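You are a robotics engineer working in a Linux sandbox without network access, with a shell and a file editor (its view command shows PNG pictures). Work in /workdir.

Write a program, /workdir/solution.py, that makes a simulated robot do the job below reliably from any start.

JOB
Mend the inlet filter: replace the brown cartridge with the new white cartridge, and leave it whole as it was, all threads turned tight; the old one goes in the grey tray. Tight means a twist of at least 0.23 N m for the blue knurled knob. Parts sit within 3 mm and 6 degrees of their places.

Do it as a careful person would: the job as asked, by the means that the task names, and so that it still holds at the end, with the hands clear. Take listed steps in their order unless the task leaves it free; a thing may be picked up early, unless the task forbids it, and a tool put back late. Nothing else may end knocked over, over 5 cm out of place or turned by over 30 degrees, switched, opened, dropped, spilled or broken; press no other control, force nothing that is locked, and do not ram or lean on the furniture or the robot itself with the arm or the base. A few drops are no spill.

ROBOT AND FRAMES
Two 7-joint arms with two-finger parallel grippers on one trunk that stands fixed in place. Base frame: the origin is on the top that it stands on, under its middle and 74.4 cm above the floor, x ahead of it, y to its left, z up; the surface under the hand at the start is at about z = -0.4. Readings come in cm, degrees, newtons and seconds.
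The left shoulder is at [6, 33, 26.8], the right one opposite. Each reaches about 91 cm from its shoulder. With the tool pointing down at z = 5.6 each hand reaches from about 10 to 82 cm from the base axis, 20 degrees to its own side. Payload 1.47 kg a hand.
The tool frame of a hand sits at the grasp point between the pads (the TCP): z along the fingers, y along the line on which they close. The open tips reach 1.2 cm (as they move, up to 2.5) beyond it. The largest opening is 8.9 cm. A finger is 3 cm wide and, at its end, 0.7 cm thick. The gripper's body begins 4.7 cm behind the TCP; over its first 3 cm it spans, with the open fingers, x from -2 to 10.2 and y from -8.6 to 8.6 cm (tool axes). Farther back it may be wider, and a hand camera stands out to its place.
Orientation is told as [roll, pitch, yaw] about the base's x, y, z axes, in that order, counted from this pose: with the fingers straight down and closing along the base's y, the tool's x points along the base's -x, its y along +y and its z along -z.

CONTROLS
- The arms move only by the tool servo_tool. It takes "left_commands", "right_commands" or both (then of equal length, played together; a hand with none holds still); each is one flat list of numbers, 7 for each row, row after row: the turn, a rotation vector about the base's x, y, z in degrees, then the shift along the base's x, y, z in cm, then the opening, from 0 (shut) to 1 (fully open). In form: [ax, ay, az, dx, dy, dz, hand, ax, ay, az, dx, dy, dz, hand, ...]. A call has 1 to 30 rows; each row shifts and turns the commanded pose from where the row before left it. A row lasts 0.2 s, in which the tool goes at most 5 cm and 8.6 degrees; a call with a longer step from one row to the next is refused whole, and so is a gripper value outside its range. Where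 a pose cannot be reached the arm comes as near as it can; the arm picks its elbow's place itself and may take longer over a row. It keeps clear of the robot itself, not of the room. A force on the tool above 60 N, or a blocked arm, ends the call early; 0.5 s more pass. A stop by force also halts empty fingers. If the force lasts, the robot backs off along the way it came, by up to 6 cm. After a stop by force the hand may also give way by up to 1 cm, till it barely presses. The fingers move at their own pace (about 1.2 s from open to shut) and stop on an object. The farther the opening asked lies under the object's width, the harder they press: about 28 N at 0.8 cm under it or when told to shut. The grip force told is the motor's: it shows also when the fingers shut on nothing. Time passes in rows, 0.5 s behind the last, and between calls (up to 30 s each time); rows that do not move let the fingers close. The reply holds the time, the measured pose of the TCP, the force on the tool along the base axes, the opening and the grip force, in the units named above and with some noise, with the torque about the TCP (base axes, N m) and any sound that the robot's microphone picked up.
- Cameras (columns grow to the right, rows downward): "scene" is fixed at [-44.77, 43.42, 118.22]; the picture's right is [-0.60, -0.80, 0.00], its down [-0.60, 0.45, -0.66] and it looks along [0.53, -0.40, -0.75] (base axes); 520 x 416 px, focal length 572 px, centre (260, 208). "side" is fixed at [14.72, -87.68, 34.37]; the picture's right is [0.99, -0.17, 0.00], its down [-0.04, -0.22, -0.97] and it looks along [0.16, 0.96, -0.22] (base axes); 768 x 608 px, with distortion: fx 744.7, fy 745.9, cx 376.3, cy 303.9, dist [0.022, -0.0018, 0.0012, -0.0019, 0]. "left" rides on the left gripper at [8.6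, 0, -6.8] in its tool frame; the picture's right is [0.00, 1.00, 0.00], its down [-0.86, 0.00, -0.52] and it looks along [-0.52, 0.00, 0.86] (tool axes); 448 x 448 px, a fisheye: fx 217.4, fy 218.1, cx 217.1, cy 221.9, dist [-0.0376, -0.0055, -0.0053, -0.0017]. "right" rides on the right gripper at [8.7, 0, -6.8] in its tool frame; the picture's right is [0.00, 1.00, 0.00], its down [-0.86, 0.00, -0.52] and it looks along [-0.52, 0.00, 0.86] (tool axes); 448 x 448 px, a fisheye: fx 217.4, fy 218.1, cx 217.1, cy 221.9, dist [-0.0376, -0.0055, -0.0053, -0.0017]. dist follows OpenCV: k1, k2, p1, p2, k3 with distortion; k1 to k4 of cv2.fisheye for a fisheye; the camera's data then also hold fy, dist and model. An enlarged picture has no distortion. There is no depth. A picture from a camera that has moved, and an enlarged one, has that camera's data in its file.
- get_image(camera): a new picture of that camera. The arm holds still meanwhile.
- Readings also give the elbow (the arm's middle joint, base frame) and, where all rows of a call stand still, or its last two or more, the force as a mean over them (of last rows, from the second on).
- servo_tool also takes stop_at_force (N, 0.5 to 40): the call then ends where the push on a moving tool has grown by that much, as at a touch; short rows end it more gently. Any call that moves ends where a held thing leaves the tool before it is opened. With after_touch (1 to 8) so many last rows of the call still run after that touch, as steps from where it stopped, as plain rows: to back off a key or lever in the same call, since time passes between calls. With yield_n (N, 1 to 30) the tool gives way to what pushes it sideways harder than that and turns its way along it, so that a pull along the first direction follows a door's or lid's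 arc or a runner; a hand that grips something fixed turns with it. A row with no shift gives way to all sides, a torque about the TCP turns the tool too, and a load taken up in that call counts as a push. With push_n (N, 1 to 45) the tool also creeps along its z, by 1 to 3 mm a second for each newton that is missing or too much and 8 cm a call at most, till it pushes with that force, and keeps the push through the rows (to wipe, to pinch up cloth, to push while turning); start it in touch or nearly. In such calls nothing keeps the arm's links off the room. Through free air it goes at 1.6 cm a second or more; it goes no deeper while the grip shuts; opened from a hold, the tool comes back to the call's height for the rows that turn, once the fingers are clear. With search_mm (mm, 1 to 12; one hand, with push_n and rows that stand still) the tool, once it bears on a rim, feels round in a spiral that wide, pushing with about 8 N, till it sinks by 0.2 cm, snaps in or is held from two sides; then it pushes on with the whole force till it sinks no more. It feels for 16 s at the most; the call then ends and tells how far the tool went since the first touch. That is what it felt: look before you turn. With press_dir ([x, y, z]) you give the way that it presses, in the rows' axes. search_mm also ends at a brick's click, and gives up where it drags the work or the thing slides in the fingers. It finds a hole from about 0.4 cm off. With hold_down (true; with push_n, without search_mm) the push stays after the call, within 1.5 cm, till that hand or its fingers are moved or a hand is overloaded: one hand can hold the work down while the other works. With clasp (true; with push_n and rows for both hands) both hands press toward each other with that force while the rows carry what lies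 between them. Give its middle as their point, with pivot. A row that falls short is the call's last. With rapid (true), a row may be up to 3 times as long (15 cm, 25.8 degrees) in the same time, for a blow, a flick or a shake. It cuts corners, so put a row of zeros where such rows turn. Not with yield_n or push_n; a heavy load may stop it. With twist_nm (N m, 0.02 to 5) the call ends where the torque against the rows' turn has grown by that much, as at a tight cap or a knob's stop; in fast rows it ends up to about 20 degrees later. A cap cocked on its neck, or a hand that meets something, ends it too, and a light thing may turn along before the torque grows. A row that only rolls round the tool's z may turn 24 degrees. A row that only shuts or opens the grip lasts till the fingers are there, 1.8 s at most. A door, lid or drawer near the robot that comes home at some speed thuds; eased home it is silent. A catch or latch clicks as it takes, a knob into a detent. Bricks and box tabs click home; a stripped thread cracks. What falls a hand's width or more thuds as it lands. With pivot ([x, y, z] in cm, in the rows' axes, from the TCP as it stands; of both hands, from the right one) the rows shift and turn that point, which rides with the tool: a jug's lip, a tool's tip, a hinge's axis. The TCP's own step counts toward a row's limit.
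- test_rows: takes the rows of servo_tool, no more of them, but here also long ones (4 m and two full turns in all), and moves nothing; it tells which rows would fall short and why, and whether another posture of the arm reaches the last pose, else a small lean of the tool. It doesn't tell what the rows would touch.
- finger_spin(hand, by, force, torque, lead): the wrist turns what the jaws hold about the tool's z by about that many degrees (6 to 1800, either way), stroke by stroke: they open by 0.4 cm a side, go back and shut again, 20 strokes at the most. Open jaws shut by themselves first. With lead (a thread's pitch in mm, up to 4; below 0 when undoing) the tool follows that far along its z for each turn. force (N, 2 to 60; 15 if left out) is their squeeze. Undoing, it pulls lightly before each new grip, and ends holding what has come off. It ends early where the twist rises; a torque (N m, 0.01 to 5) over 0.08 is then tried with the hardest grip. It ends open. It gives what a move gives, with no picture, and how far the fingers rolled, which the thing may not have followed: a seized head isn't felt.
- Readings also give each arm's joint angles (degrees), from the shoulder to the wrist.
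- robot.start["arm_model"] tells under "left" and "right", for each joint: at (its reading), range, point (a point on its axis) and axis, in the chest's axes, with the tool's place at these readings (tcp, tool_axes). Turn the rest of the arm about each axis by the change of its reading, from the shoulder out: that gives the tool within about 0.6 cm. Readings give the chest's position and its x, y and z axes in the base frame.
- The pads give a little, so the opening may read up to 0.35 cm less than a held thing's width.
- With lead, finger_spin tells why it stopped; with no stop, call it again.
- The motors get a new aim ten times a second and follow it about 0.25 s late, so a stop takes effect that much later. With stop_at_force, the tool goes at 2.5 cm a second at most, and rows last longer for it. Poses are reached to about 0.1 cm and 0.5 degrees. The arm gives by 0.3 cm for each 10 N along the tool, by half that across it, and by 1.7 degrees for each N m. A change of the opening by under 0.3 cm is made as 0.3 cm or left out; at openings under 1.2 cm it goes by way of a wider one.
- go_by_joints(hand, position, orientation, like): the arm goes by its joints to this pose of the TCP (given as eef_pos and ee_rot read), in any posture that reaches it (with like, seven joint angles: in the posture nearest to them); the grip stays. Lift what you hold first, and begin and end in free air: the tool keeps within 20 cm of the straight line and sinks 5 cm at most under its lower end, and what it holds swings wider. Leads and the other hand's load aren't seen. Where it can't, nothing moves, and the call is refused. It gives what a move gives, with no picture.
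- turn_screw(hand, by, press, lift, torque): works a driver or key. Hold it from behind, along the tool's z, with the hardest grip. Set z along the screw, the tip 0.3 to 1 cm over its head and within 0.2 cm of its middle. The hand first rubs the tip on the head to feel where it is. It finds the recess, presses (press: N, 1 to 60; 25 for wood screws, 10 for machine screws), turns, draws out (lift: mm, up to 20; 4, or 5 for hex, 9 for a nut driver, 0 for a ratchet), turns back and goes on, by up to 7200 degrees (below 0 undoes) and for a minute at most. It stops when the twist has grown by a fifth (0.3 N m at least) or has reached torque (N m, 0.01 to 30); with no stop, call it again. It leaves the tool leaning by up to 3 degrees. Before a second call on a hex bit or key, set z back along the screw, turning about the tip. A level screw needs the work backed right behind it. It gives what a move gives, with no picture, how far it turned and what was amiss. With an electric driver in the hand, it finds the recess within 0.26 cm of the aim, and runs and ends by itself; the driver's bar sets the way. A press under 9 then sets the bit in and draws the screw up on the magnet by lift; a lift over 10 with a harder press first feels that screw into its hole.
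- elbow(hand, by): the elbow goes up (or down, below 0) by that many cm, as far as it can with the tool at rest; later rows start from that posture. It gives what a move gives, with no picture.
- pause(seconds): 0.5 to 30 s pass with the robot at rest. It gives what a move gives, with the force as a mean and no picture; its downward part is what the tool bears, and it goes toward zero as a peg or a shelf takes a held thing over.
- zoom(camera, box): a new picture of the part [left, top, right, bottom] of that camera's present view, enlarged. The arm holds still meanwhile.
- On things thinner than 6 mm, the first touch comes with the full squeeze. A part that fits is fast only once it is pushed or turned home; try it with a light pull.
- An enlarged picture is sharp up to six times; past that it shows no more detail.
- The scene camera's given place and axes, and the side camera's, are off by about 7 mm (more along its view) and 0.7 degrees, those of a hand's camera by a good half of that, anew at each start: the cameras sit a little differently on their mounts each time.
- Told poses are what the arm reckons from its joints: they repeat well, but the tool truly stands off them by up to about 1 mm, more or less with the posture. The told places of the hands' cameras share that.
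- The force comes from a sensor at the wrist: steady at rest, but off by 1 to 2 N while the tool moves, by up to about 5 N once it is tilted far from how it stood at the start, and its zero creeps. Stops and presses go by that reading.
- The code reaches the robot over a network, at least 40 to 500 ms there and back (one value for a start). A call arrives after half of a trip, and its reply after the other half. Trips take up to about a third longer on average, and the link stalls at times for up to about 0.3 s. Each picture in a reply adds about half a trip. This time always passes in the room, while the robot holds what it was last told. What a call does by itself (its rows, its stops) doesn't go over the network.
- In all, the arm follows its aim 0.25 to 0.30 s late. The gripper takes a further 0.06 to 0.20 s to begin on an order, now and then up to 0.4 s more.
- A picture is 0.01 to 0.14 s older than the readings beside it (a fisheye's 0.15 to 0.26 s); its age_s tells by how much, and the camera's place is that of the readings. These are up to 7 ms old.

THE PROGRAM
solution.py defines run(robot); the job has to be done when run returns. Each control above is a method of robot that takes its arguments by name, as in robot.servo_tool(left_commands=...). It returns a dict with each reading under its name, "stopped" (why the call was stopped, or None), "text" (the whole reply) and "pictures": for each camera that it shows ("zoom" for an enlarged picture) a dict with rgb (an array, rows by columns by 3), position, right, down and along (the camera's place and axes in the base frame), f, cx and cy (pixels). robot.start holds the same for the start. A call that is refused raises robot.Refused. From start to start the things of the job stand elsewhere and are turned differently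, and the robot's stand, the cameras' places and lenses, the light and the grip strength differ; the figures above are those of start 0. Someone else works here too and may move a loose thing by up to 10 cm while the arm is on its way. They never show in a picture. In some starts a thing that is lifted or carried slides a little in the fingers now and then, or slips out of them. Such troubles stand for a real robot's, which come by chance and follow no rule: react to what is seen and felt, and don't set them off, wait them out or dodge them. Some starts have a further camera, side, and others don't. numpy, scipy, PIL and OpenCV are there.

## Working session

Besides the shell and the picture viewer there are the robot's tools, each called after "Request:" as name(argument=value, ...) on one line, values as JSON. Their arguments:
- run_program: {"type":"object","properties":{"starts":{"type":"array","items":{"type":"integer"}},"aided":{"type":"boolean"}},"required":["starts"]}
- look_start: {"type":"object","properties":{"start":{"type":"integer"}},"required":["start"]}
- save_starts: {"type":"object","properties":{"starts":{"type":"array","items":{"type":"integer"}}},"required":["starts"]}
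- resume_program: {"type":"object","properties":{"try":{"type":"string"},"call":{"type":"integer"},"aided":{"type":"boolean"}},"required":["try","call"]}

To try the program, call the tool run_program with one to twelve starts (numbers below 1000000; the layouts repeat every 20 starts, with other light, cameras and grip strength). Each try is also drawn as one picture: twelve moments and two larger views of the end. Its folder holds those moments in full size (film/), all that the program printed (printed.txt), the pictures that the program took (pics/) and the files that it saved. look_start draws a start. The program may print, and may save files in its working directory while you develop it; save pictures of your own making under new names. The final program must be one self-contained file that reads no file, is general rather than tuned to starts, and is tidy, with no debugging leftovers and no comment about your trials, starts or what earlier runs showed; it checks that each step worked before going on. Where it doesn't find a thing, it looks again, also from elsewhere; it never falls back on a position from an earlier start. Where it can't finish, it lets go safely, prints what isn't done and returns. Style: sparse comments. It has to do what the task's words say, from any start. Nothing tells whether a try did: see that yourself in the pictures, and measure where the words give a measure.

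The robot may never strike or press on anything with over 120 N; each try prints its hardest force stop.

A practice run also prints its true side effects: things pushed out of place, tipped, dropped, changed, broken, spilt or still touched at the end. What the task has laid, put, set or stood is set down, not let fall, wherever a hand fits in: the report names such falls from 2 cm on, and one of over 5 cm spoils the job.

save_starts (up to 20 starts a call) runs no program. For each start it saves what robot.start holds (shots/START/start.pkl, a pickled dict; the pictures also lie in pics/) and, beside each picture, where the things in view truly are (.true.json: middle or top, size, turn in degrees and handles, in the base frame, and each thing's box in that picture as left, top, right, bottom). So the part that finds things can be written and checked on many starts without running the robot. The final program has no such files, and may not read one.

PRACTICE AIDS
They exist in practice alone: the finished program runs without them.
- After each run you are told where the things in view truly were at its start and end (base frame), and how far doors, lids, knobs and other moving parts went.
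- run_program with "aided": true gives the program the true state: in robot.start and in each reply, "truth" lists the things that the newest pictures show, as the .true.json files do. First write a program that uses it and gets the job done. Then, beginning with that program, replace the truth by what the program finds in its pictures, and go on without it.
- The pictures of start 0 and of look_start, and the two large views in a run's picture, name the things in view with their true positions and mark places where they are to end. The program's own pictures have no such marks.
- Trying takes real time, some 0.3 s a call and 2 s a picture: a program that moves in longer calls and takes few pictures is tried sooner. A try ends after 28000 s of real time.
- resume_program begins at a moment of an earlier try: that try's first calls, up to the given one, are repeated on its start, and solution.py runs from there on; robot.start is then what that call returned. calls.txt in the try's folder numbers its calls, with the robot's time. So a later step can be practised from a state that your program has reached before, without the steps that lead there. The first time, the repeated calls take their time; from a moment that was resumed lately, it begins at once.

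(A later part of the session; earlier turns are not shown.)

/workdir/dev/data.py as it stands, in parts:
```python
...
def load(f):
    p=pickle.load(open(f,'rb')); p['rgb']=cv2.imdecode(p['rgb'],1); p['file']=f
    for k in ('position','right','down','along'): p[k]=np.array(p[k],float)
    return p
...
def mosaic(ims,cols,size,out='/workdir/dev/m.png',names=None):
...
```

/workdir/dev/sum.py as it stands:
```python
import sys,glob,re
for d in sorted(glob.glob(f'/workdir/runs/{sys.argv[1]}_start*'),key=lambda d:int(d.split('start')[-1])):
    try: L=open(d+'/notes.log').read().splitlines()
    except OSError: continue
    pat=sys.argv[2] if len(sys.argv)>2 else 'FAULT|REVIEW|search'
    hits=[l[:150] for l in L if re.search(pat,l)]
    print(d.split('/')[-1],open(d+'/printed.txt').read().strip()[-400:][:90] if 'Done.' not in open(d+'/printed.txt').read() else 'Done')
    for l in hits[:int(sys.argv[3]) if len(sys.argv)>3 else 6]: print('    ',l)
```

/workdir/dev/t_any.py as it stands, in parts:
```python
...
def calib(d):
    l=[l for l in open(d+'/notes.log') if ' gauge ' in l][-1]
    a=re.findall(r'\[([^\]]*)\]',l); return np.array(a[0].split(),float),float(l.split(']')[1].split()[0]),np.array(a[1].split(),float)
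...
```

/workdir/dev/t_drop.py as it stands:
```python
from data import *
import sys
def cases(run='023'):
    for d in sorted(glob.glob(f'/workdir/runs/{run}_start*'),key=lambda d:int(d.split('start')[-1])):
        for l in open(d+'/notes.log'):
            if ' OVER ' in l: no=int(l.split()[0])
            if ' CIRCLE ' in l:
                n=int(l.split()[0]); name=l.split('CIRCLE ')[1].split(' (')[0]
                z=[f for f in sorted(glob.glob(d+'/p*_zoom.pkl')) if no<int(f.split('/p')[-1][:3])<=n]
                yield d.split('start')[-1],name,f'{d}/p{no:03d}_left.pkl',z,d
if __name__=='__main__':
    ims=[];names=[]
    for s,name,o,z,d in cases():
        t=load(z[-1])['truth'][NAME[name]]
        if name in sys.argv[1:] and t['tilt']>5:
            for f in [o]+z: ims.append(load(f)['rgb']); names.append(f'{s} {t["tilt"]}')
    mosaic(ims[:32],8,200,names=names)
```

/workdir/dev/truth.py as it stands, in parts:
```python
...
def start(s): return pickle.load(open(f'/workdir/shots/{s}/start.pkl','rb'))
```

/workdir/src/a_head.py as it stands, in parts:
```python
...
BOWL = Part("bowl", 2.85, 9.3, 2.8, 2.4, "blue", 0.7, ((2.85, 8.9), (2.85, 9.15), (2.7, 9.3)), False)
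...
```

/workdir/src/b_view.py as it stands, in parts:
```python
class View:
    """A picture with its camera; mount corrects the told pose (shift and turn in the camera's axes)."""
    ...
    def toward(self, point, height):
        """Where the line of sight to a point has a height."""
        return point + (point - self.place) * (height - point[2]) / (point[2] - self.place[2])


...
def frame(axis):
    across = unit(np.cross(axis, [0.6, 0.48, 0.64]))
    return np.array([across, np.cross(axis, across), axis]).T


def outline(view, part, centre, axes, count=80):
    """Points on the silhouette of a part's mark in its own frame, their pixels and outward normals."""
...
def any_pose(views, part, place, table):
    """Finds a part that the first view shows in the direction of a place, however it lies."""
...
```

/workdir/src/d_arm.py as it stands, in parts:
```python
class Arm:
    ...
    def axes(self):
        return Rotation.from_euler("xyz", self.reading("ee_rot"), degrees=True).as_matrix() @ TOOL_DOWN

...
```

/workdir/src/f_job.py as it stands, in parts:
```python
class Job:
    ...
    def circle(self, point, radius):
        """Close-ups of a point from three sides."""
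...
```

Request:
run_program(starts=[3,5,7,8,10,11], aided=true)

```text
start 3: the program ran to its end; ended at 978 s after 636 calls; force stops 0; side effects: none; picture: runs/024_start3/film.png
truly, at the start (base frame, cm): white cartridge middle [36.5, 10.7, 1.6], turned -46.0 degrees; black carbon ring middle [19.2, 14.9, 8.1], turned -85.0 degrees; orange softener ring middle [19.2, 14.9, 10.2], turned -85.0 degrees; clear filter bowl middle [19.2, 14.9, 7.3], turned -85.0 degrees; blue knurled knob middle [19.2, 14.9, 13.0], turned 34.0 degrees; brown cartridge middle [19.2, 14.9, 5.1], turned -85.0 degrees; scrap top [24.3, -16.7, 0.2], turned -85.0 degrees; leaflet middle [57.7, 6.0, 13.1], turned -82.0 degrees; grey tray middle [24.3, -16.7, 1.3], turned -85.0 degrees
truly, at the end (base frame, cm): white cartridge middle [19.2, 14.9, 5.1], turned 115.0 degrees; black carbon ring middle [19.2, 14.9, 8.1], turned 118.0 degrees; orange softener ring middle [19.2, 14.9, 10.2], turned 123.0 degrees; clear filter bowl middle [19.3, 15.0, 7.3], turned 23.0 degrees; blue knurled knob middle [19.2, 14.9, 12.8], turned 25.0 degrees; brown cartridge middle [24.1, -15.9, 2.0], turned 89.0 degrees; scrap top [24.3, -16.7, 0.2], turned -85.0 degrees; grey tray middle [24.3, -16.7, 1.3], turned -85.0 degrees; leaflet middle [57.7, 6.0, 13.1], turned -82.0 degrees
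Done.

start 5: the program ran to its end; ended at 565 s after 371 calls; force stops 0; side effects: none; picture: runs/024_start5/film.png
truly, at the start (base frame, cm): white cartridge middle [27.3, 2.7, 1.6], turned 75.0 degrees; black carbon ring middle [24.4, 18.4, 8.1], turned -94.0 degrees; orange softener ring middle [24.4, 18.4, 10.2], turned -94.0 degrees; clear filter bowl middle [24.4, 18.4, 7.3], turned -94.0 degrees; blue knurled knob middle [24.4, 18.4, 12.9], turned 44.0 degrees; brown cartridge middle [24.4, 18.4, 5.1], turned -94.0 degrees; scrap top [24.1, -13.7, 0.2], turned -94.0 degrees; leaflet middle [49.3, 12.7, 13.1], turned -97.0 degrees; grey tray middle [24.1, -13.7, 1.3], turned -94.0 degrees
truly, at the end (base frame, cm): white cartridge middle [16.2, -6.7, 1.9], turned 171.0 degrees; black carbon ring middle [34.1, 18.9, 1.0], turned -109.0 degrees; orange softener ring middle [32.1, 10.0, 0.7], turned -64.0 degrees; clear filter bowl middle [33.1, 30.0, 4.5], turned -124.0 degrees; blue knurled knob middle [15.1, 11.9, 0.7], turned 21.0 degrees; brown cartridge middle [23.9, -14.1, 2.0], turned -95.0 degrees; scrap top [24.2, -13.6, 0.2], turned -95.0 degrees; leaflet middle [49.3, 12.7, 13.1], turned -97.0 degrees; grey tray middle [24.2, -13.6, 1.3], turned -95.0 degrees
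Stopped, as the fingers met something. Not done: put on the white cartridge; put on the black ring; put on the orange ring; put on the bowl; screw the knob tight; check the tray.

start 7: the program ran to its end; ended at 483 s after 296 calls; force stops 0; side effects: none; picture: runs/024_start7/film.png
truly, at the start (base frame, cm): white cartridge middle [10.0, 6.2, 1.1], turned 34.0 degrees; black carbon ring middle [18.8, 17.1, 7.6], turned -97.0 degrees; orange softener ring middle [18.8, 17.1, 9.6], turned -97.0 degrees; clear filter bowl middle [18.8, 17.1, 6.7], turned -97.0 degrees; blue knurled knob middle [18.8, 17.1, 12.3], turned 115.0 degrees; brown cartridge middle [18.8, 17.1, 4.6], turned -97.0 degrees; scrap top [17.0, -14.9, -0.3], turned -97.0 degrees; leaflet middle [44.7, 27.5, 12.5], turned -83.0 degrees
truly, at the end (base frame, cm): white cartridge middle [10.0, 6.2, 1.1], turned 34.0 degrees; black carbon ring middle [18.8, 17.1, 7.6], turned -97.0 degrees; orange softener ring middle [18.8, 17.1, 9.6], turned -97.0 degrees; clear filter bowl middle [18.8, 17.1, 6.7], turned -97.0 degrees; blue knurled knob middle [30.0, 18.0, 1.1], turned -150.0 degrees; brown cartridge middle [18.8, 17.1, 4.6], turned -97.0 degrees; scrap top [17.0, -14.9, -0.3], turned -97.0 degrees; grey tray middle [17.0, -14.9, 0.8], turned -97.0 degrees; leaflet middle [44.8, 27.5, 12.5], turned -83.0 degrees
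Stopped, as it did not hold. Not done: take off the knob; take off the bowl; take off the orange ring; take off the black ring; put the brown cartridge in the tray; put on the white cartridge; put on the black ring; put on the orange ring; put on the bowl; screw the knob tight; check the tray.

start 8: the program ran to its end; ended at 900 s after 523 calls; force stops 0; side effects: none; picture: runs/024_start8/film.png
truly, at the start (base frame, cm): white cartridge middle [24.8, -1.8, 1.8], turned 19.0 degrees; black carbon ring middle [27.1, 18.1, 8.3], turned -96.0 degrees; orange softener ring middle [27.1, 18.1, 10.3], turned -96.0 degrees; clear filter bowl middle [27.1, 18.1, 7.4], turned -96.0 degrees; blue knurled knob middle [27.1, 18.1, 13.1], turned 64.0 degrees; brown cartridge middle [27.1, 18.1, 5.3], turned -96.0 degrees; scrap top [25.5, -13.9, 0.4], turned -96.0 degrees; leaflet middle [59.9, 14.7, 13.3], turned -88.0 degrees; grey tray middle [25.5, -13.9, 1.5], turned -96.0 degrees
truly, at the end (base frame, cm): white cartridge middle [27.0, 18.0, 5.3], turned 18.0 degrees; black carbon ring middle [27.1, 18.1, 8.3], turned -96.0 degrees; orange softener ring middle [27.0, 18.1, 10.3], turned -97.0 degrees; clear filter bowl middle [27.0, 18.0, 7.4], turned -37.0 degrees; blue knurled knob middle [27.1, 18.1, 13.0], turned -68.0 degrees; brown cartridge middle [25.3, -11.3, 2.2], turned 146.0 degrees; scrap top [25.5, -13.9, 0.4], turned -96.0 degrees; grey tray middle [25.5, -13.9, 1.5], turned -96.0 degrees; leaflet middle [59.9, 14.7, 13.3], turned -88.0 degrees
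Done.

start 10: the program ran to its end; ended at 1144 s after 640 calls; force stops 0; side effects: none; picture: runs/024_start10/film.png
truly, at the start (base frame, cm): white cartridge middle [12.4, 4.2, 1.7], turned 33.0 degrees; black carbon ring middle [25.3, 9.0, 8.2], turned -93.0 degrees; orange softener ring middle [25.3, 9.0, 10.3], turned -93.0 degrees; clear filter bowl middle [25.3, 9.0, 7.4], turned -93.0 degrees; blue knurled knob middle [25.3, 9.0, 13.0], turned 154.0 degrees; brown cartridge middle [25.3, 9.0, 5.2], turned -93.0 degrees; scrap top [25.9, -23.0, 0.3], turned -93.0 degrees; grey tray middle [25.9, -23.0, 1.4], turned -93.0 degrees; leaflet middle [60.7, 18.4, 13.2], turned -112.0 degrees
truly, at the end (base frame, cm): white cartridge middle [25.4, 9.0, 5.2], turned -105.0 degrees; black carbon ring middle [25.4, 9.0, 8.2], turned -71.0 degrees; orange softener ring middle [25.4, 9.0, 10.3], turned 167.0 degrees; clear filter bowl middle [13.9, 13.9, 2.8], turned -14.0 degrees; blue knurled knob middle [37.1, 9.0, 0.8], turned -171.0 degrees; brown cartridge middle [26.0, -23.0, 2.1], turned -32.0 degrees; scrap top [25.9, -23.0, 0.3], turned -93.0 degrees; grey tray middle [25.9, -23.0, 1.4], turned -93.0 degrees
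Stopped, as it did not hold. Not done: put on the bowl; screw the knob tight; check the tray.

start 11: the program ran to its end; ended at 626 s after 342 calls; force stops 0; side effects: none; picture: runs/024_start11/film.png
truly, at the start (base frame, cm): white cartridge middle [15.5, 7.8, 1.0], turned 54.0 degrees; black carbon ring middle [23.2, 12.9, 7.5], turned -86.0 degrees; orange softener ring middle [23.2, 12.9, 9.6], turned -86.0 degrees; clear filter bowl middle [23.2, 12.9, 6.7], turned -86.0 degrees; blue knurled knob middle [23.2, 12.9, 12.2], turned -86.0 degrees; brown cartridge middle [23.2, 12.9, 4.5], turned -86.0 degrees; scrap top [27.5, -18.9, -0.4], turned -86.0 degrees; leaflet middle [56.9, 18.6, 12.5], turned -77.0 degrees; grey tray middle [27.5, -18.9, 0.7], turned -86.0 degrees
truly, at the end (base frame, cm): white cartridge middle [15.5, 7.8, 1.0], turned 54.0 degrees; black carbon ring middle [23.2, 12.9, 7.5], turned -86.0 degrees; orange softener ring middle [23.2, 12.9, 9.6], turned -86.0 degrees; clear filter bowl middle [34.1, 10.0, 2.0], turned -90.0 degrees; blue knurled knob middle [37.8, 19.5, 0.1], turned 176.0 degrees; brown cartridge middle [23.2, 12.9, 4.5], turned -86.0 degrees; scrap top [27.5, -18.9, -0.4], turned -86.0 degrees; grey tray middle [27.5, -18.9, 0.7], turned -86.0 degrees; leaflet middle [56.9, 18.6, 12.5], turned -77.0 degrees
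Stopped, as it did not hold. Not done: take off the bowl; take off the orange ring; take off the black ring; put the brown cartridge in the tray; put on the white cartridge; put on the black ring; put on the orange ring; put on the bowl; screw the knob tight; check the tray.
```

```bash
cd /workdir && for s in 7 11; do echo == $s; grep -A16 DROP runs/024_start$s/notes.log | tail -17 | cut -c1-130; done; echo == 5;  grep -A12 'DROP white' runs/024_start5/notes.log | cut -c1-130; python dev/sum.py 024 'DROP' 10
```

```text
== 7
82 DROP knob True 0.0 [20.45 19.88 -0.79]
83 FAULT take_off ['knob'] let go
88 REVIEW knob [20.48 19.97 14.64] [27.48 18.85  0.11] 1.0 ([27.2, 18.8, 0.2], 180)
89 sighting knob [27.37 18.8   0.11] 180.0 0.95 ([27.2, 18.8, 0.2], 180)
92 hover knob 120.0 28.0 [-0.2  -0.07  0.  ] 0.93
101 down knob [30.   15.8   2.08] 270.0 -62.0 0.05
106 sighting knob [30.79 17.94  1.01] 89.7 1.0 ([30.6, 17.9, 1.1], 90)
109 hover knob 90.33 0.0 [-0.17  0.05  0.  ] 0.97
117 down knob [30.21 17.64  2.46] 120.0 0.0 0.03
122 sighting knob [30.29 17.93  1.01] 89.8 1.0 ([30.1, 17.9, 1.1], 90)
125 hover knob 120.06 0.0 [-0.17  0.    0.  ] 0.96
133 down knob [30.18 17.69  2.4 ] 120.0 0.0 0.04
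138 sighting knob [30.18 17.98  1.01] 89.8 1.0 ([30.0, 18.0, 1.0], 90)
141 hover knob 120.19 0.0 [-0.16  0.02  0.  ] 0.96
149 down knob [30.21 17.63  2.45] 120.0 0.0 0.04
154 sighting knob [30.17 17.96  1.01] 89.8 1.0 ([30.0, 18.0, 1.0], 90)
157 hover knob 120.14 0.0 [-0.14  0.03  0.  ] 0.99
== 11
107 DROP bowl False -40.0 [33.    3.   -0.89]
108 FAULT take_off ['bowl'] let go
113 REVIEW knob [34.85 13.17  0.01] [37.84 19.74  0.01] 0.93 ([37.8, 19.5, 0.1], 0)
114 sighting bowl [33.1   3.34  7.43] 39.7 0.29 ([31.7, 6.4, 2.1], 90)
115 sighting bowl [33.27  6.19  3.76] 0.0 0.16 ([31.7, 6.4, 2.1], 90)
116 hint bowl [31.5   6.47  1.81] 89.98 0.86
117 sighting bowl [33.28  6.18  3.76] 0.0 0.17 ([31.7, 6.4, 2.1], 90)
118 hint bowl [33.01 13.92  5.04] 137.63 0.89
119 sighting bowl [34.01  9.49  3.76] 0.0 0.21 ([31.7, 6.4, 2.1], 90)
120 hint bowl [31.53  6.51  1.91] 90.01 0.9
121 sighting bowl [50.7  31.45  3.76] 0.0 0.16 ([31.7, 6.4, 2.1], 90)
122 hint bowl [56.17 47.08  2.04] 116.96 0.28
131 sighting bowl [31.6   6.4   2.05] 89.59 0.85 ([31.7, 6.4, 2.1], 90)
134 hover bowl 86.25 18.0 [-0.17 -0.15  0.  ] 0.72
142 down bowl [31.94  9.19  3.2 ] 150.0 17.39 0.15
147 sighting bowl [33.67  8.07  1.96] 89.99 0.9 ([33.8, 8.0, 2.1], 90)
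150 hover bowl 150.21 0.0 [ 0.06 -0.08  0.  ] 0.79
== 5
198 DROP white cartridge True 0.0 [23.55 16.32 -0.28]
199 FAULT put_on ['white cartridge'] let go
205 sighting white cartridge [24.85 14.36 16.01] 0.0 0.05 ([16.2, -6.7, 1.9], 90)
206 sighting white cartridge [24.89 18.68  5.73] 1.82 0.15 ([16.2, -6.7, 1.9], 90)
207 sighting white cartridge [16.87 -3.74  1.52] 0.0 0.15 ([16.2, -6.7, 1.9], 90)
208 hint white cartridge [16.53 -3.91  1.52] 36.68 1.0
217 sighting white cartridge [16.17 -6.66  1.74] 89.95 0.98 ([16.2, -6.7, 1.9], 90)
220 hover white cartridge 81.47 28.0 [0.06 0.16 0.  ] 0.95
222 FAULT put_on ['white cartridge'] the fingers met something
229 sighting white cartridge [16.14 -6.65  1.74] 89.95 1.0 ([16.2, -6.7, 1.9], 90)
232 hover white cartridge 81.16 28.0 [0.1  0.12 0.  ] 0.96
234 FAULT put_on ['white cartridge'] the fingers met something
241 sighting white cartridge [16.25 -6.68  1.74] 89.95 1.0 ([16.2, -6.7, 1.9], 90)
024_start3 Done
     117 DROP orange ring False -80.0 [29.   15.   -0.26]
     160 DROP brown cartridge False -60.0 [27.   32.   -0.26]
     246 DROP white cartridge False -60.0 [27.   32.   -0.26]
     325 DROP black ring True 0.0 [20.97 18.81 -0.26]
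     395 DROP bowl False -40.0 [30.   13.   -0.26]
024_start5 Stopped, as the fingers met something. Not done: put on the white cartridge; put on the bl
     198 DROP white cartridge True 0.0 [23.55 16.32 -0.28]
024_start7 Stopped, as it did not hold. Not done: take off the knob; take off the bowl; take off the 
     82 DROP knob True 0.0 [20.45 19.88 -0.79]
024_start8 Done
     87 DROP knob False -65.0 [36.   26.   -0.08]
     249 DROP brown cartridge False -60.0 [42.    7.   -0.08]
024_start10 Stopped, as it did not hold. Not done: put on the bowl; screw the knob tight; check the tr
     142 DROP black ring True 0.0 [26.87 10.43 -0.13]
     209 DROP white cartridge False -60.0 [25.   25.   -0.13]
     330 DROP orange ring False -60.0 [34.   17.   -0.13]
     379 DROP bowl False -40.0 [14.    9.   -0.13]
024_start11 Stopped, as it did not hold. Not done: take off the bowl; take off the orange ring; take o
     107 DROP bowl False -40.0 [33.    3.   -0.89]
```

```bash
cd /workdir && sed -n '96,100p;106,109p' runs/024_start7/calls.log | cut -c1-190; sed -n '131,134p' runs/024_start11/calls.log | cut -c1-190; grep -A14 'DROP bowl' runs/024_start10/notes.log | cut -c1-110;  grep -A22 'DROP bowl' runs/024_start3/notes.log | grep -E 'hover|down|FAULT'| cut -c1-110;  grep -A14 'DROP knob' runs/024_start8/notes.log | cut -c1-110; python dev/sum.py 024 'held knob|search|twist' | cut -c1-140
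```

```text
96 servo_tool 11 15 t 192.0 [27.69, 17.81, 7.32] [0.1, -28.0, 119.4] F [0.3, 0.2, -0.3] T [-0.01, 0.04, 0.02] w 3.6 22.7 E [ 9. 30. 56.] J7 -12.8  
97 test_rows {'left_commands': 18} every row is in reach
98 servo_tool 30 t 199.1 [29.93, 15.77, 10.42] [-0.9, 62.3, -90.7] F [0.3, -0.1, -0.2] T [0.01, 0.01, 0.04] w 3.6 22.8 E [-5.  9. 41.] J7 121.7  
99 servo_tool 3 t 200.3 [29.95, 15.85, 7.04] [-0.8, 62.2, -90.7] F [0.1, 0.0, -0.3] T [0.01, -0.01, 0.01] w 3.6 22.0 E [-5.  8. 39.] J7 122.7  
100 servo_tool 8 3 t 202.5 [29.97, 15.82, 3.09] [-0.9, 62.2, -90.8] F [0.5, 0.0, -0.3] T [0.01, 0.03, 0.07] w 3.6 22.8 E [-1.  8. 41.] J7 131.0  
106 zoom {'camera': 'left', 'box': [186, 142, 245, 202]} 
107 test_rows {'left_commands': 14} every row is in reach
108 servo_tool 12 t 216.7 [30.81, 17.57, 7.02] [-0.1, 0.0, 90.1] F [0.0, 0.2, -0.1] T [-0.02, -0.01, 0.01] w 5.41 0.1 E [ 5. 38. 56.] J7 -49.0  
109 zoom {'camera': 'left', 'box': [167, 189, 260, 283]} 
131 zoom {'camera': 'left', 'box': [142, 128, 303, 288]} 
132 test_rows {'left_commands': 20} every row is in reach
133 servo_tool 18 t 278.2 [31.86, 8.65, 7.84] [0.1, -18.2, 86.1] F [-0.5, 0.1, 0.6] T [-0.06, -0.07, -0.01] w 7.49 0.1 E [11. 28. 56.] J7 -31.6  
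134 zoom {'camera': 'left', 'box': [160, 163, 292, 295]} 
379 DROP bowl False -40.0 [14.    9.   -0.13]
380 FAULT put_on ['bowl'] let go
386 sighting bowl [13.35  8.85  8.08] 39.8 0.23 ([9.8, 10.6, 2.8], 90)
387 sighting bowl [25.12  9.15  7.83] 6.86 0.1 ([9.8, 10.6, 2.8], 90)
388 sighting bowl [10.4   9.7   4.52] 0.0 0.25 ([9.8, 10.6, 2.8], 90)
389 hint bowl [ 3.65 13.15  6.35] 158.52 0.65
390 sighting bowl [10.16  7.01  4.52] 0.0 0.05 ([9.8, 10.6, 2.8], 90)
391 hint bowl [ 8.5  10.91  5.25] 38.37 0.26
400 sighting bowl [ 9.86 10.47  2.72] 90.66 0.68 ([9.8, 10.6, 2.8], 90)
403 hover bowl 152.26 0.0 [-0.04  0.18  0.  ] 0.65
411 down bowl [12.64 15.36  4.22] 120.0 0.0 -0.02
416 sighting bowl [14.13 12.92  2.78] 90.77 0.88 ([14.2, 13.1, 2.8], 90)
421 hover bowl 121.03 0.0 [0.14 0.13 0.  ] 0.86
429 down bowl [12.62 16.38  4.12] 120.0 0.0 0.03
434 sighting bowl [13.92 13.83  2.78] 90.77 0.85 ([14.0, 14.0, 2.8], 90)
396 FAULT put_on ['bowl'] let go
87 DROP knob False -65.0 [36.   26.   -0.08]
88 FAULT take_off ['knob'] let go
95 sighting knob [37.71 26.13  4.95] 65.1 0.03 ([34.2, 29.9, 0.9], 180)
96 sighting knob [33.96 30.01  0.82] 180.0 1.0 ([34.2, 29.9, 0.9], 180)
99 hover knob 210.0 28.0 [ 0.25 -0.13  0.  ] 0.99
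102 FAULT take_off ['knob'] the knob was not gripped
109 sighting knob [33.96 30.01  0.82] 180.0 0.0 ([42.9, 31.2, 0.9], 180)
110 sighting knob [42.99 31.48  0.82] 180.0 1.0 ([42.9, 31.2, 0.9], 180)
113 hover knob 15.0 28.0 [-0.05 -0.28  0.  ] 0.99
119 FAULT take_off ['knob'] the part left the fingers
125 sighting knob [42.36 31.53  6.29] 166.9 0.0 ([41.4, 31.7, 0.9], 180)
126 sighting knob [41.22 31.6   0.82] 180.0 0.97 ([41.4, 31.7, 0.9], 180)
129 hover knob 285.0 28.0 [0.08 0.01 0.  ] 0.97
138 down knob [38.93 33.55  2.7 ] 165.0 -62.1 0.12
143 sighting knob [40.77 32.9   1.72] 90.2 0.99 ([40.9, 32.9, 1.8], 90)
024_start3 Done
     550 held knob [ 0.01 -0.06  0.01] 1.97 0.82 [ 0.01 -0.06  1.76] 0.84 ([15.6, 14.2, 15.8], 0)
     601 twist 147.0 [0.26 0.25 0.13] 29.0
     605 twist 144.0 [0.5  0.49 0.04] 27.0
     609 twist 141.0 [0.48 0.16 0.04] 26.0
     613 twist 138.0 [0.45 0.05 0.13] 26.0
     617 twist 135.0 [0.27 0.2  0.26] 26.0
024_start5 Stopped, as the fingers met something. Not done: put on the white cartridge; put on the bl
024_start7 Stopped, as it did not hold. Not done: take off the knob; take off the bowl; take off the 
024_start8 Done
     359 search stopped in row 2 (left hand): it sank and bears again, or is held from two sides; the commanded pose is now the measured one
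     388 search stopped in row 2 (left hand): it sank and bears again, or is held from two sides; the commanded pose is now the measured one
     435 held knob [-0.08 -0.01  0.04] 2.27 0.88 [-0.   -0.01  1.78] 0.81 ([23.4, 17.4, 16.0], 0)
     484 twist 147.0 [0.   0.07 0.26] -63.0
     488 twist 144.0 [0.43 0.21 0.28] -65.0
     492 twist 141.0 [0.43 0.4  0.13] -66.0
024_start10 Stopped, as it did not hold. Not done: put on the bowl; screw the knob tight; check the tr
     269 search None
     358 search stopped in row 2 (left hand): it sank and bears again, or is held from two sides; the commanded pose is now the measured one
024_start11 Stopped, as it did not hold. Not done: take off the bowl; take off the orange ring; take o
```

```bash
cd /workdir && python - <<'EOF'
import pickle,numpy as np,glob
s=pickle.load(open(sorted(glob.glob('shots/*/start.pkl'))[0],'rb')); m=s['arm_model']['left']
print({k:(v if k!='joints' else '') for k,v in m.items()} if 'joints' in m else '')
for j in m.get('joints',[]): print(j)
if 'joints' not in m: print(m)
EOF
grep -A40 'DROP bowl' runs/024_start3/notes.log | cut -c1-110 | head -50; grep -B3 -A3 'search' runs/024_start{8,10}/notes.log -h | cut -c1-130
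```

```text
{'at': [49.0, -14.94, -10.42, 107.73, -2.72, 86.98, -140.95], 'range': [[-175.0, 175.0], [-116.0, 118.0], [-175.0, 175.0], [-3.0, 181.0], [-175.0, 175.0], [-95.0, 178.0], [-175.0, 175.0]], 'point': [[6.0, 33.0, 0.0], [6.0, 33.0, 0.0], [1.04, 38.7, 28.31], [5.03, 35.56, 29.64], [32.14, 14.03, 35.57], [32.14, 14.03, 35.57], [38.04, 9.25, 25.87]], 'axis': [[0.0, 0.0, -1.0], [0.7547, 0.6561, 0.0], [0.1692, -0.1946, -0.9662], [0.6275, 0.7772, -0.0467], [-0.7754, 0.6292, 0.0527], [0.6302, 0.7765, 0.0007], [-0.0004, -0.0006, 1.0]], 'slides': [False, False, False, False, False, False, False], 'tcp': [38.05, 9.26, 10.89], 'tool_axes': [[-1.0, 0.0001, -0.0004], [0.0001, 1.0, 0.0006], [0.0004, 0.0006, -1.0]]}
395 DROP bowl False -40.0 [30.   13.   -0.26]
396 FAULT put_on ['bowl'] let go
402 sighting bowl [29.25 14.17  8.14] 39.9 0.25 ([29.0, 15.7, 2.7], 90)
403 sighting bowl [19.12 14.71  8.21] 5.18 0.24 ([29.0, 15.7, 2.7], 90)
404 sighting bowl [30.5  15.3   4.39] 0.0 0.23 ([29.0, 15.7, 2.7], 90)
405 hint bowl [28.81 15.67  2.2 ] 89.95 0.72
414 sighting bowl [28.72 15.47  3.44] 95.44 0.45 ([29.0, 15.7, 2.7], 90)
418 sighting bowl [29.95 13.    8.14] 39.9 0.0 ([29.0, 15.7, 2.7], 90)
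419 sighting bowl [47.95 19.84  4.39] 0.0 0.19 ([29.0, 15.7, 2.7], 90)
420 hint bowl [47.49 20.22  4.74] 55.01 0.36
421 sighting bowl [49.31 21.32  4.39] 0.0 0.15 ([29.0, 15.7, 2.7], 90)
422 hint bowl [53.37 26.82  8.81] 122.13 0.33
423 sighting bowl [49.66 18.35  4.39] 0.0 0.07 ([29.0, 15.7, 2.7], 90)
424 hint bowl [47.68 23.18  4.82] 35.34 0.44
425 sighting bowl [49.35 21.32  4.39] 0.0 0.14 ([29.0, 15.7, 2.7], 90)
426 hint bowl [47.97 21.38  4.13] 57.4 0.33
430 sighting bowl [29.95 13.    8.14] 39.9 0.0 ([29.0, 15.7, 2.7], 90)
434 sighting bowl [29.91 13.2   8.14] 39.9 0.06 ([29.0, 15.7, 2.7], 90)
435 sighting bowl [31.74 17.59  4.39] 0.0 0.07 ([29.0, 15.7, 2.7], 90)
436 hint bowl [28.87 15.21  2.25] 93.27 0.9
437 sighting bowl [ 2.09 17.45  4.39] 0.0 0.0 ([29.0, 15.7, 2.7], 90)
438 hint bowl [-8.22 18.48  4.75] 125.26 0.0
447 sighting bowl [28.73 15.46  3.35] 94.48 0.54 ([29.0, 15.7, 2.7], 90)
451 sighting bowl [29.   13.73  8.14] 39.9 0.07 ([29.0, 15.7, 2.7], 90)
452 sighting bowl [30.87 15.15  4.39] 0.0 0.17 ([29.0, 15.7, 2.7], 90)
453 hint bowl [29.46 24.07  2.07] 105.19 0.41
453 FAULT put_on ['bowl'] the bowl was not found
459 sighting bowl [27.54 12.45  8.14] 39.9 0.21 ([29.0, 15.7, 2.7], 90)
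460 sighting bowl [19.45 14.98 14.13] 5.46 0.2 ([29.0, 15.7, 2.7], 90)
461 sighting bowl [28.1  15.42  4.39] 0.0 0.23 ([29.0, 15.7, 2.7], 90)
462 hint bowl [29.08 16.06  2.05] 90.32 0.66
471 sighting bowl [28.62 15.47  3.52] 95.87 0.45 ([29.0, 15.7, 2.7], 90)
475 sighting bowl [29.95 13.    8.14] 39.9 0.0 ([29.0, 15.7, 2.7], 90)
479 sighting bowl [29.95 13.    8.14] 39.9 0.0 ([29.0, 15.7, 2.7], 90)
480 sighting bowl [27.12 14.73  4.39] 0.0 0.09 ([29.0, 15.7, 2.7], 90)
481 hint bowl [27.97 19.92  6.7 ] 101.1 0.49
482 sighting bowl [27.08 14.71  4.39] 0.0 0.05 ([29.0, 15.7, 2.7], 90)
483 hint bowl [27.94 20.07  6.55] 100.58 0.53
484 sighting bowl [28.18 12.05  4.39] 0.0 0.25 ([29.0, 15.7, 2.7], 90)
485 hint bowl [29.01 19.24  6.52] 155.33 0.59
486 sighting bowl [27.13 14.74  4.39] 0.0 0.06 ([29.0, 15.7, 2.7], 90)
344 hover black ring 105.0 0.0 [-0.01  0.02  0.  ] 0.95
351 held black ring [ 0.05 -0.03 -0.05] 0.76 0.84 [-0.06 -0.02  1.54] 0.78 ([27.1, 18.0, 16.3], 0)
358 foot 4.37 [-0.6  0.6 -0.4]
359 search stopped in row 2 (left hand): it sank and bears again, or is held from two sides; the commanded pose is now the measure
361 foot -0.04 [-0.5  0.4 -0.1]
366 sighting black ring [26.98 18.04  8.22] 0.0 0.91 ([27.1, 18.1, 8.3], 0)
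366 STEP put on the orange ring
--
373 hover orange ring 60.0 0.0 [ 0.01 -0.05  0.  ] 1.0
380 held orange ring [-0.05 -0.    0.06] 1.2 0.95 [ 0.02 -0.    1.71] 0.93 ([27.1, 18.0, 16.0], 0)
387 foot 2.0 [-0.6  0.6 -1.1]
388 search stopped in row 2 (left hand): it sank and bears again, or is held from two sides; the commanded pose is now the measure
390 foot -0.04 [-0.8  0.1 -0.2]
395 sighting orange ring [26.98 18.04 10.27] 0.0 1.0 ([27.0, 18.1, 10.3], 0)
395 STEP put on the bowl
--
254 hover white cartridge 180.0 0.0 [0.02 0.15 0.  ] 1.0
261 held white cartridge [ 0.06 -0.04 -0.05] 0.86 0.81 [-0.   -0.06  3.29] 0.81 ([25.3, 8.9, 16.8], 0)
268 foot 8.01 [-0.2 -0.4 -0.1]
269 search None
271 foot -0.01 [-0.8  0.8  2.8]
276 sighting white cartridge [25.31  8.99  5.17] 0.0 0.89 ([25.3, 9.0, 5.2], 0)
276 STEP put on the black ring
--
343 hover orange ring 180.0 0.0 [0.16 0.14 0.  ] 0.95
350 held orange ring [ 0.05 -0.08 -0.05] 0.8 0.88 [ 0.01 -0.08  1.74] 0.9 ([25.3, 9.0, 15.9], 0)
357 foot 2.02 [-0.6 -0.8  0.1]
358 search stopped in row 2 (left hand): it sank and bears again, or is held from two sides; the commanded pose is now the measure
360 foot -0.01 [-0.3 -1.   0.3]
365 sighting orange ring [25.31  8.99 10.22] 0.0 1.0 ([25.4, 9.0, 10.3], 0)
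365 STEP put on the bowl
```

```bash
cd /workdir/dev && cat > t_any4.py <<'EOF'
from t_any import *
d='/workdir/runs/024_start3'; rod,table,mount=calib(d); print(mount)
ims=[]
def draw(v,part,pose,col):
    im=v.picture['rgb']
    for p in outline(v,part,pose.centre,frame(pose.axis))[1]: cv2.circle(im,tuple(int(x) for x in p),1,col,-1)
    return im
views=[View(load(f'{d}/p{n}_zoom.pkl'),mount) for n in (408,411,414)]
print([v.place for v in views],[v.picture['truth']['clear filter bowl']['centre'] for v in views])
place=views[0].toward(views[0].place+views[0].axes[:,2],2.6)
pose=any_pose(views,BOWL,place,table); print(pose)
for v in views:
    q=any_pose([v],BOWL,place,table); print(q); draw(v,BOWL,q,(0,255,0)); ims.append(draw(v,BOWL,pose,(255,0,0)))
mosaic(ims,3,448)
EOF
python t_any4.py
```

```text
[-0.31  0.08 -0.17 -0.49  1.05 -0.39]
[array([39.72, 24.38, 23.01]), array([31.36,  8.6 , 23.09]), array([17.76, 23.59, 23.09])] [[29.0, 15.7, 2.7], [29.0, 15.7, 2.7], [29.0, 15.7, 2.7]]
Pose(centre=array([28.67, 15.47,  3.53]), axis=array([ 0.07,  0.99, -0.1 ]), match=np.float64(0.4708333333333333))
Pose(centre=array([27.84, 23.68,  1.24]), axis=array([ 0.05, -0.98,  0.18]), match=np.float64(0.6125))
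Pose(centre=array([29.48, 22.87,  5.91]), axis=array([-0.1 , -0.51, -0.85]), match=np.float64(0.7))
Pose(centre=array([28.71, 15.42,  3.4 ]), axis=array([ 0.08,  0.99, -0.11]), match=np.float64(0.675))
```

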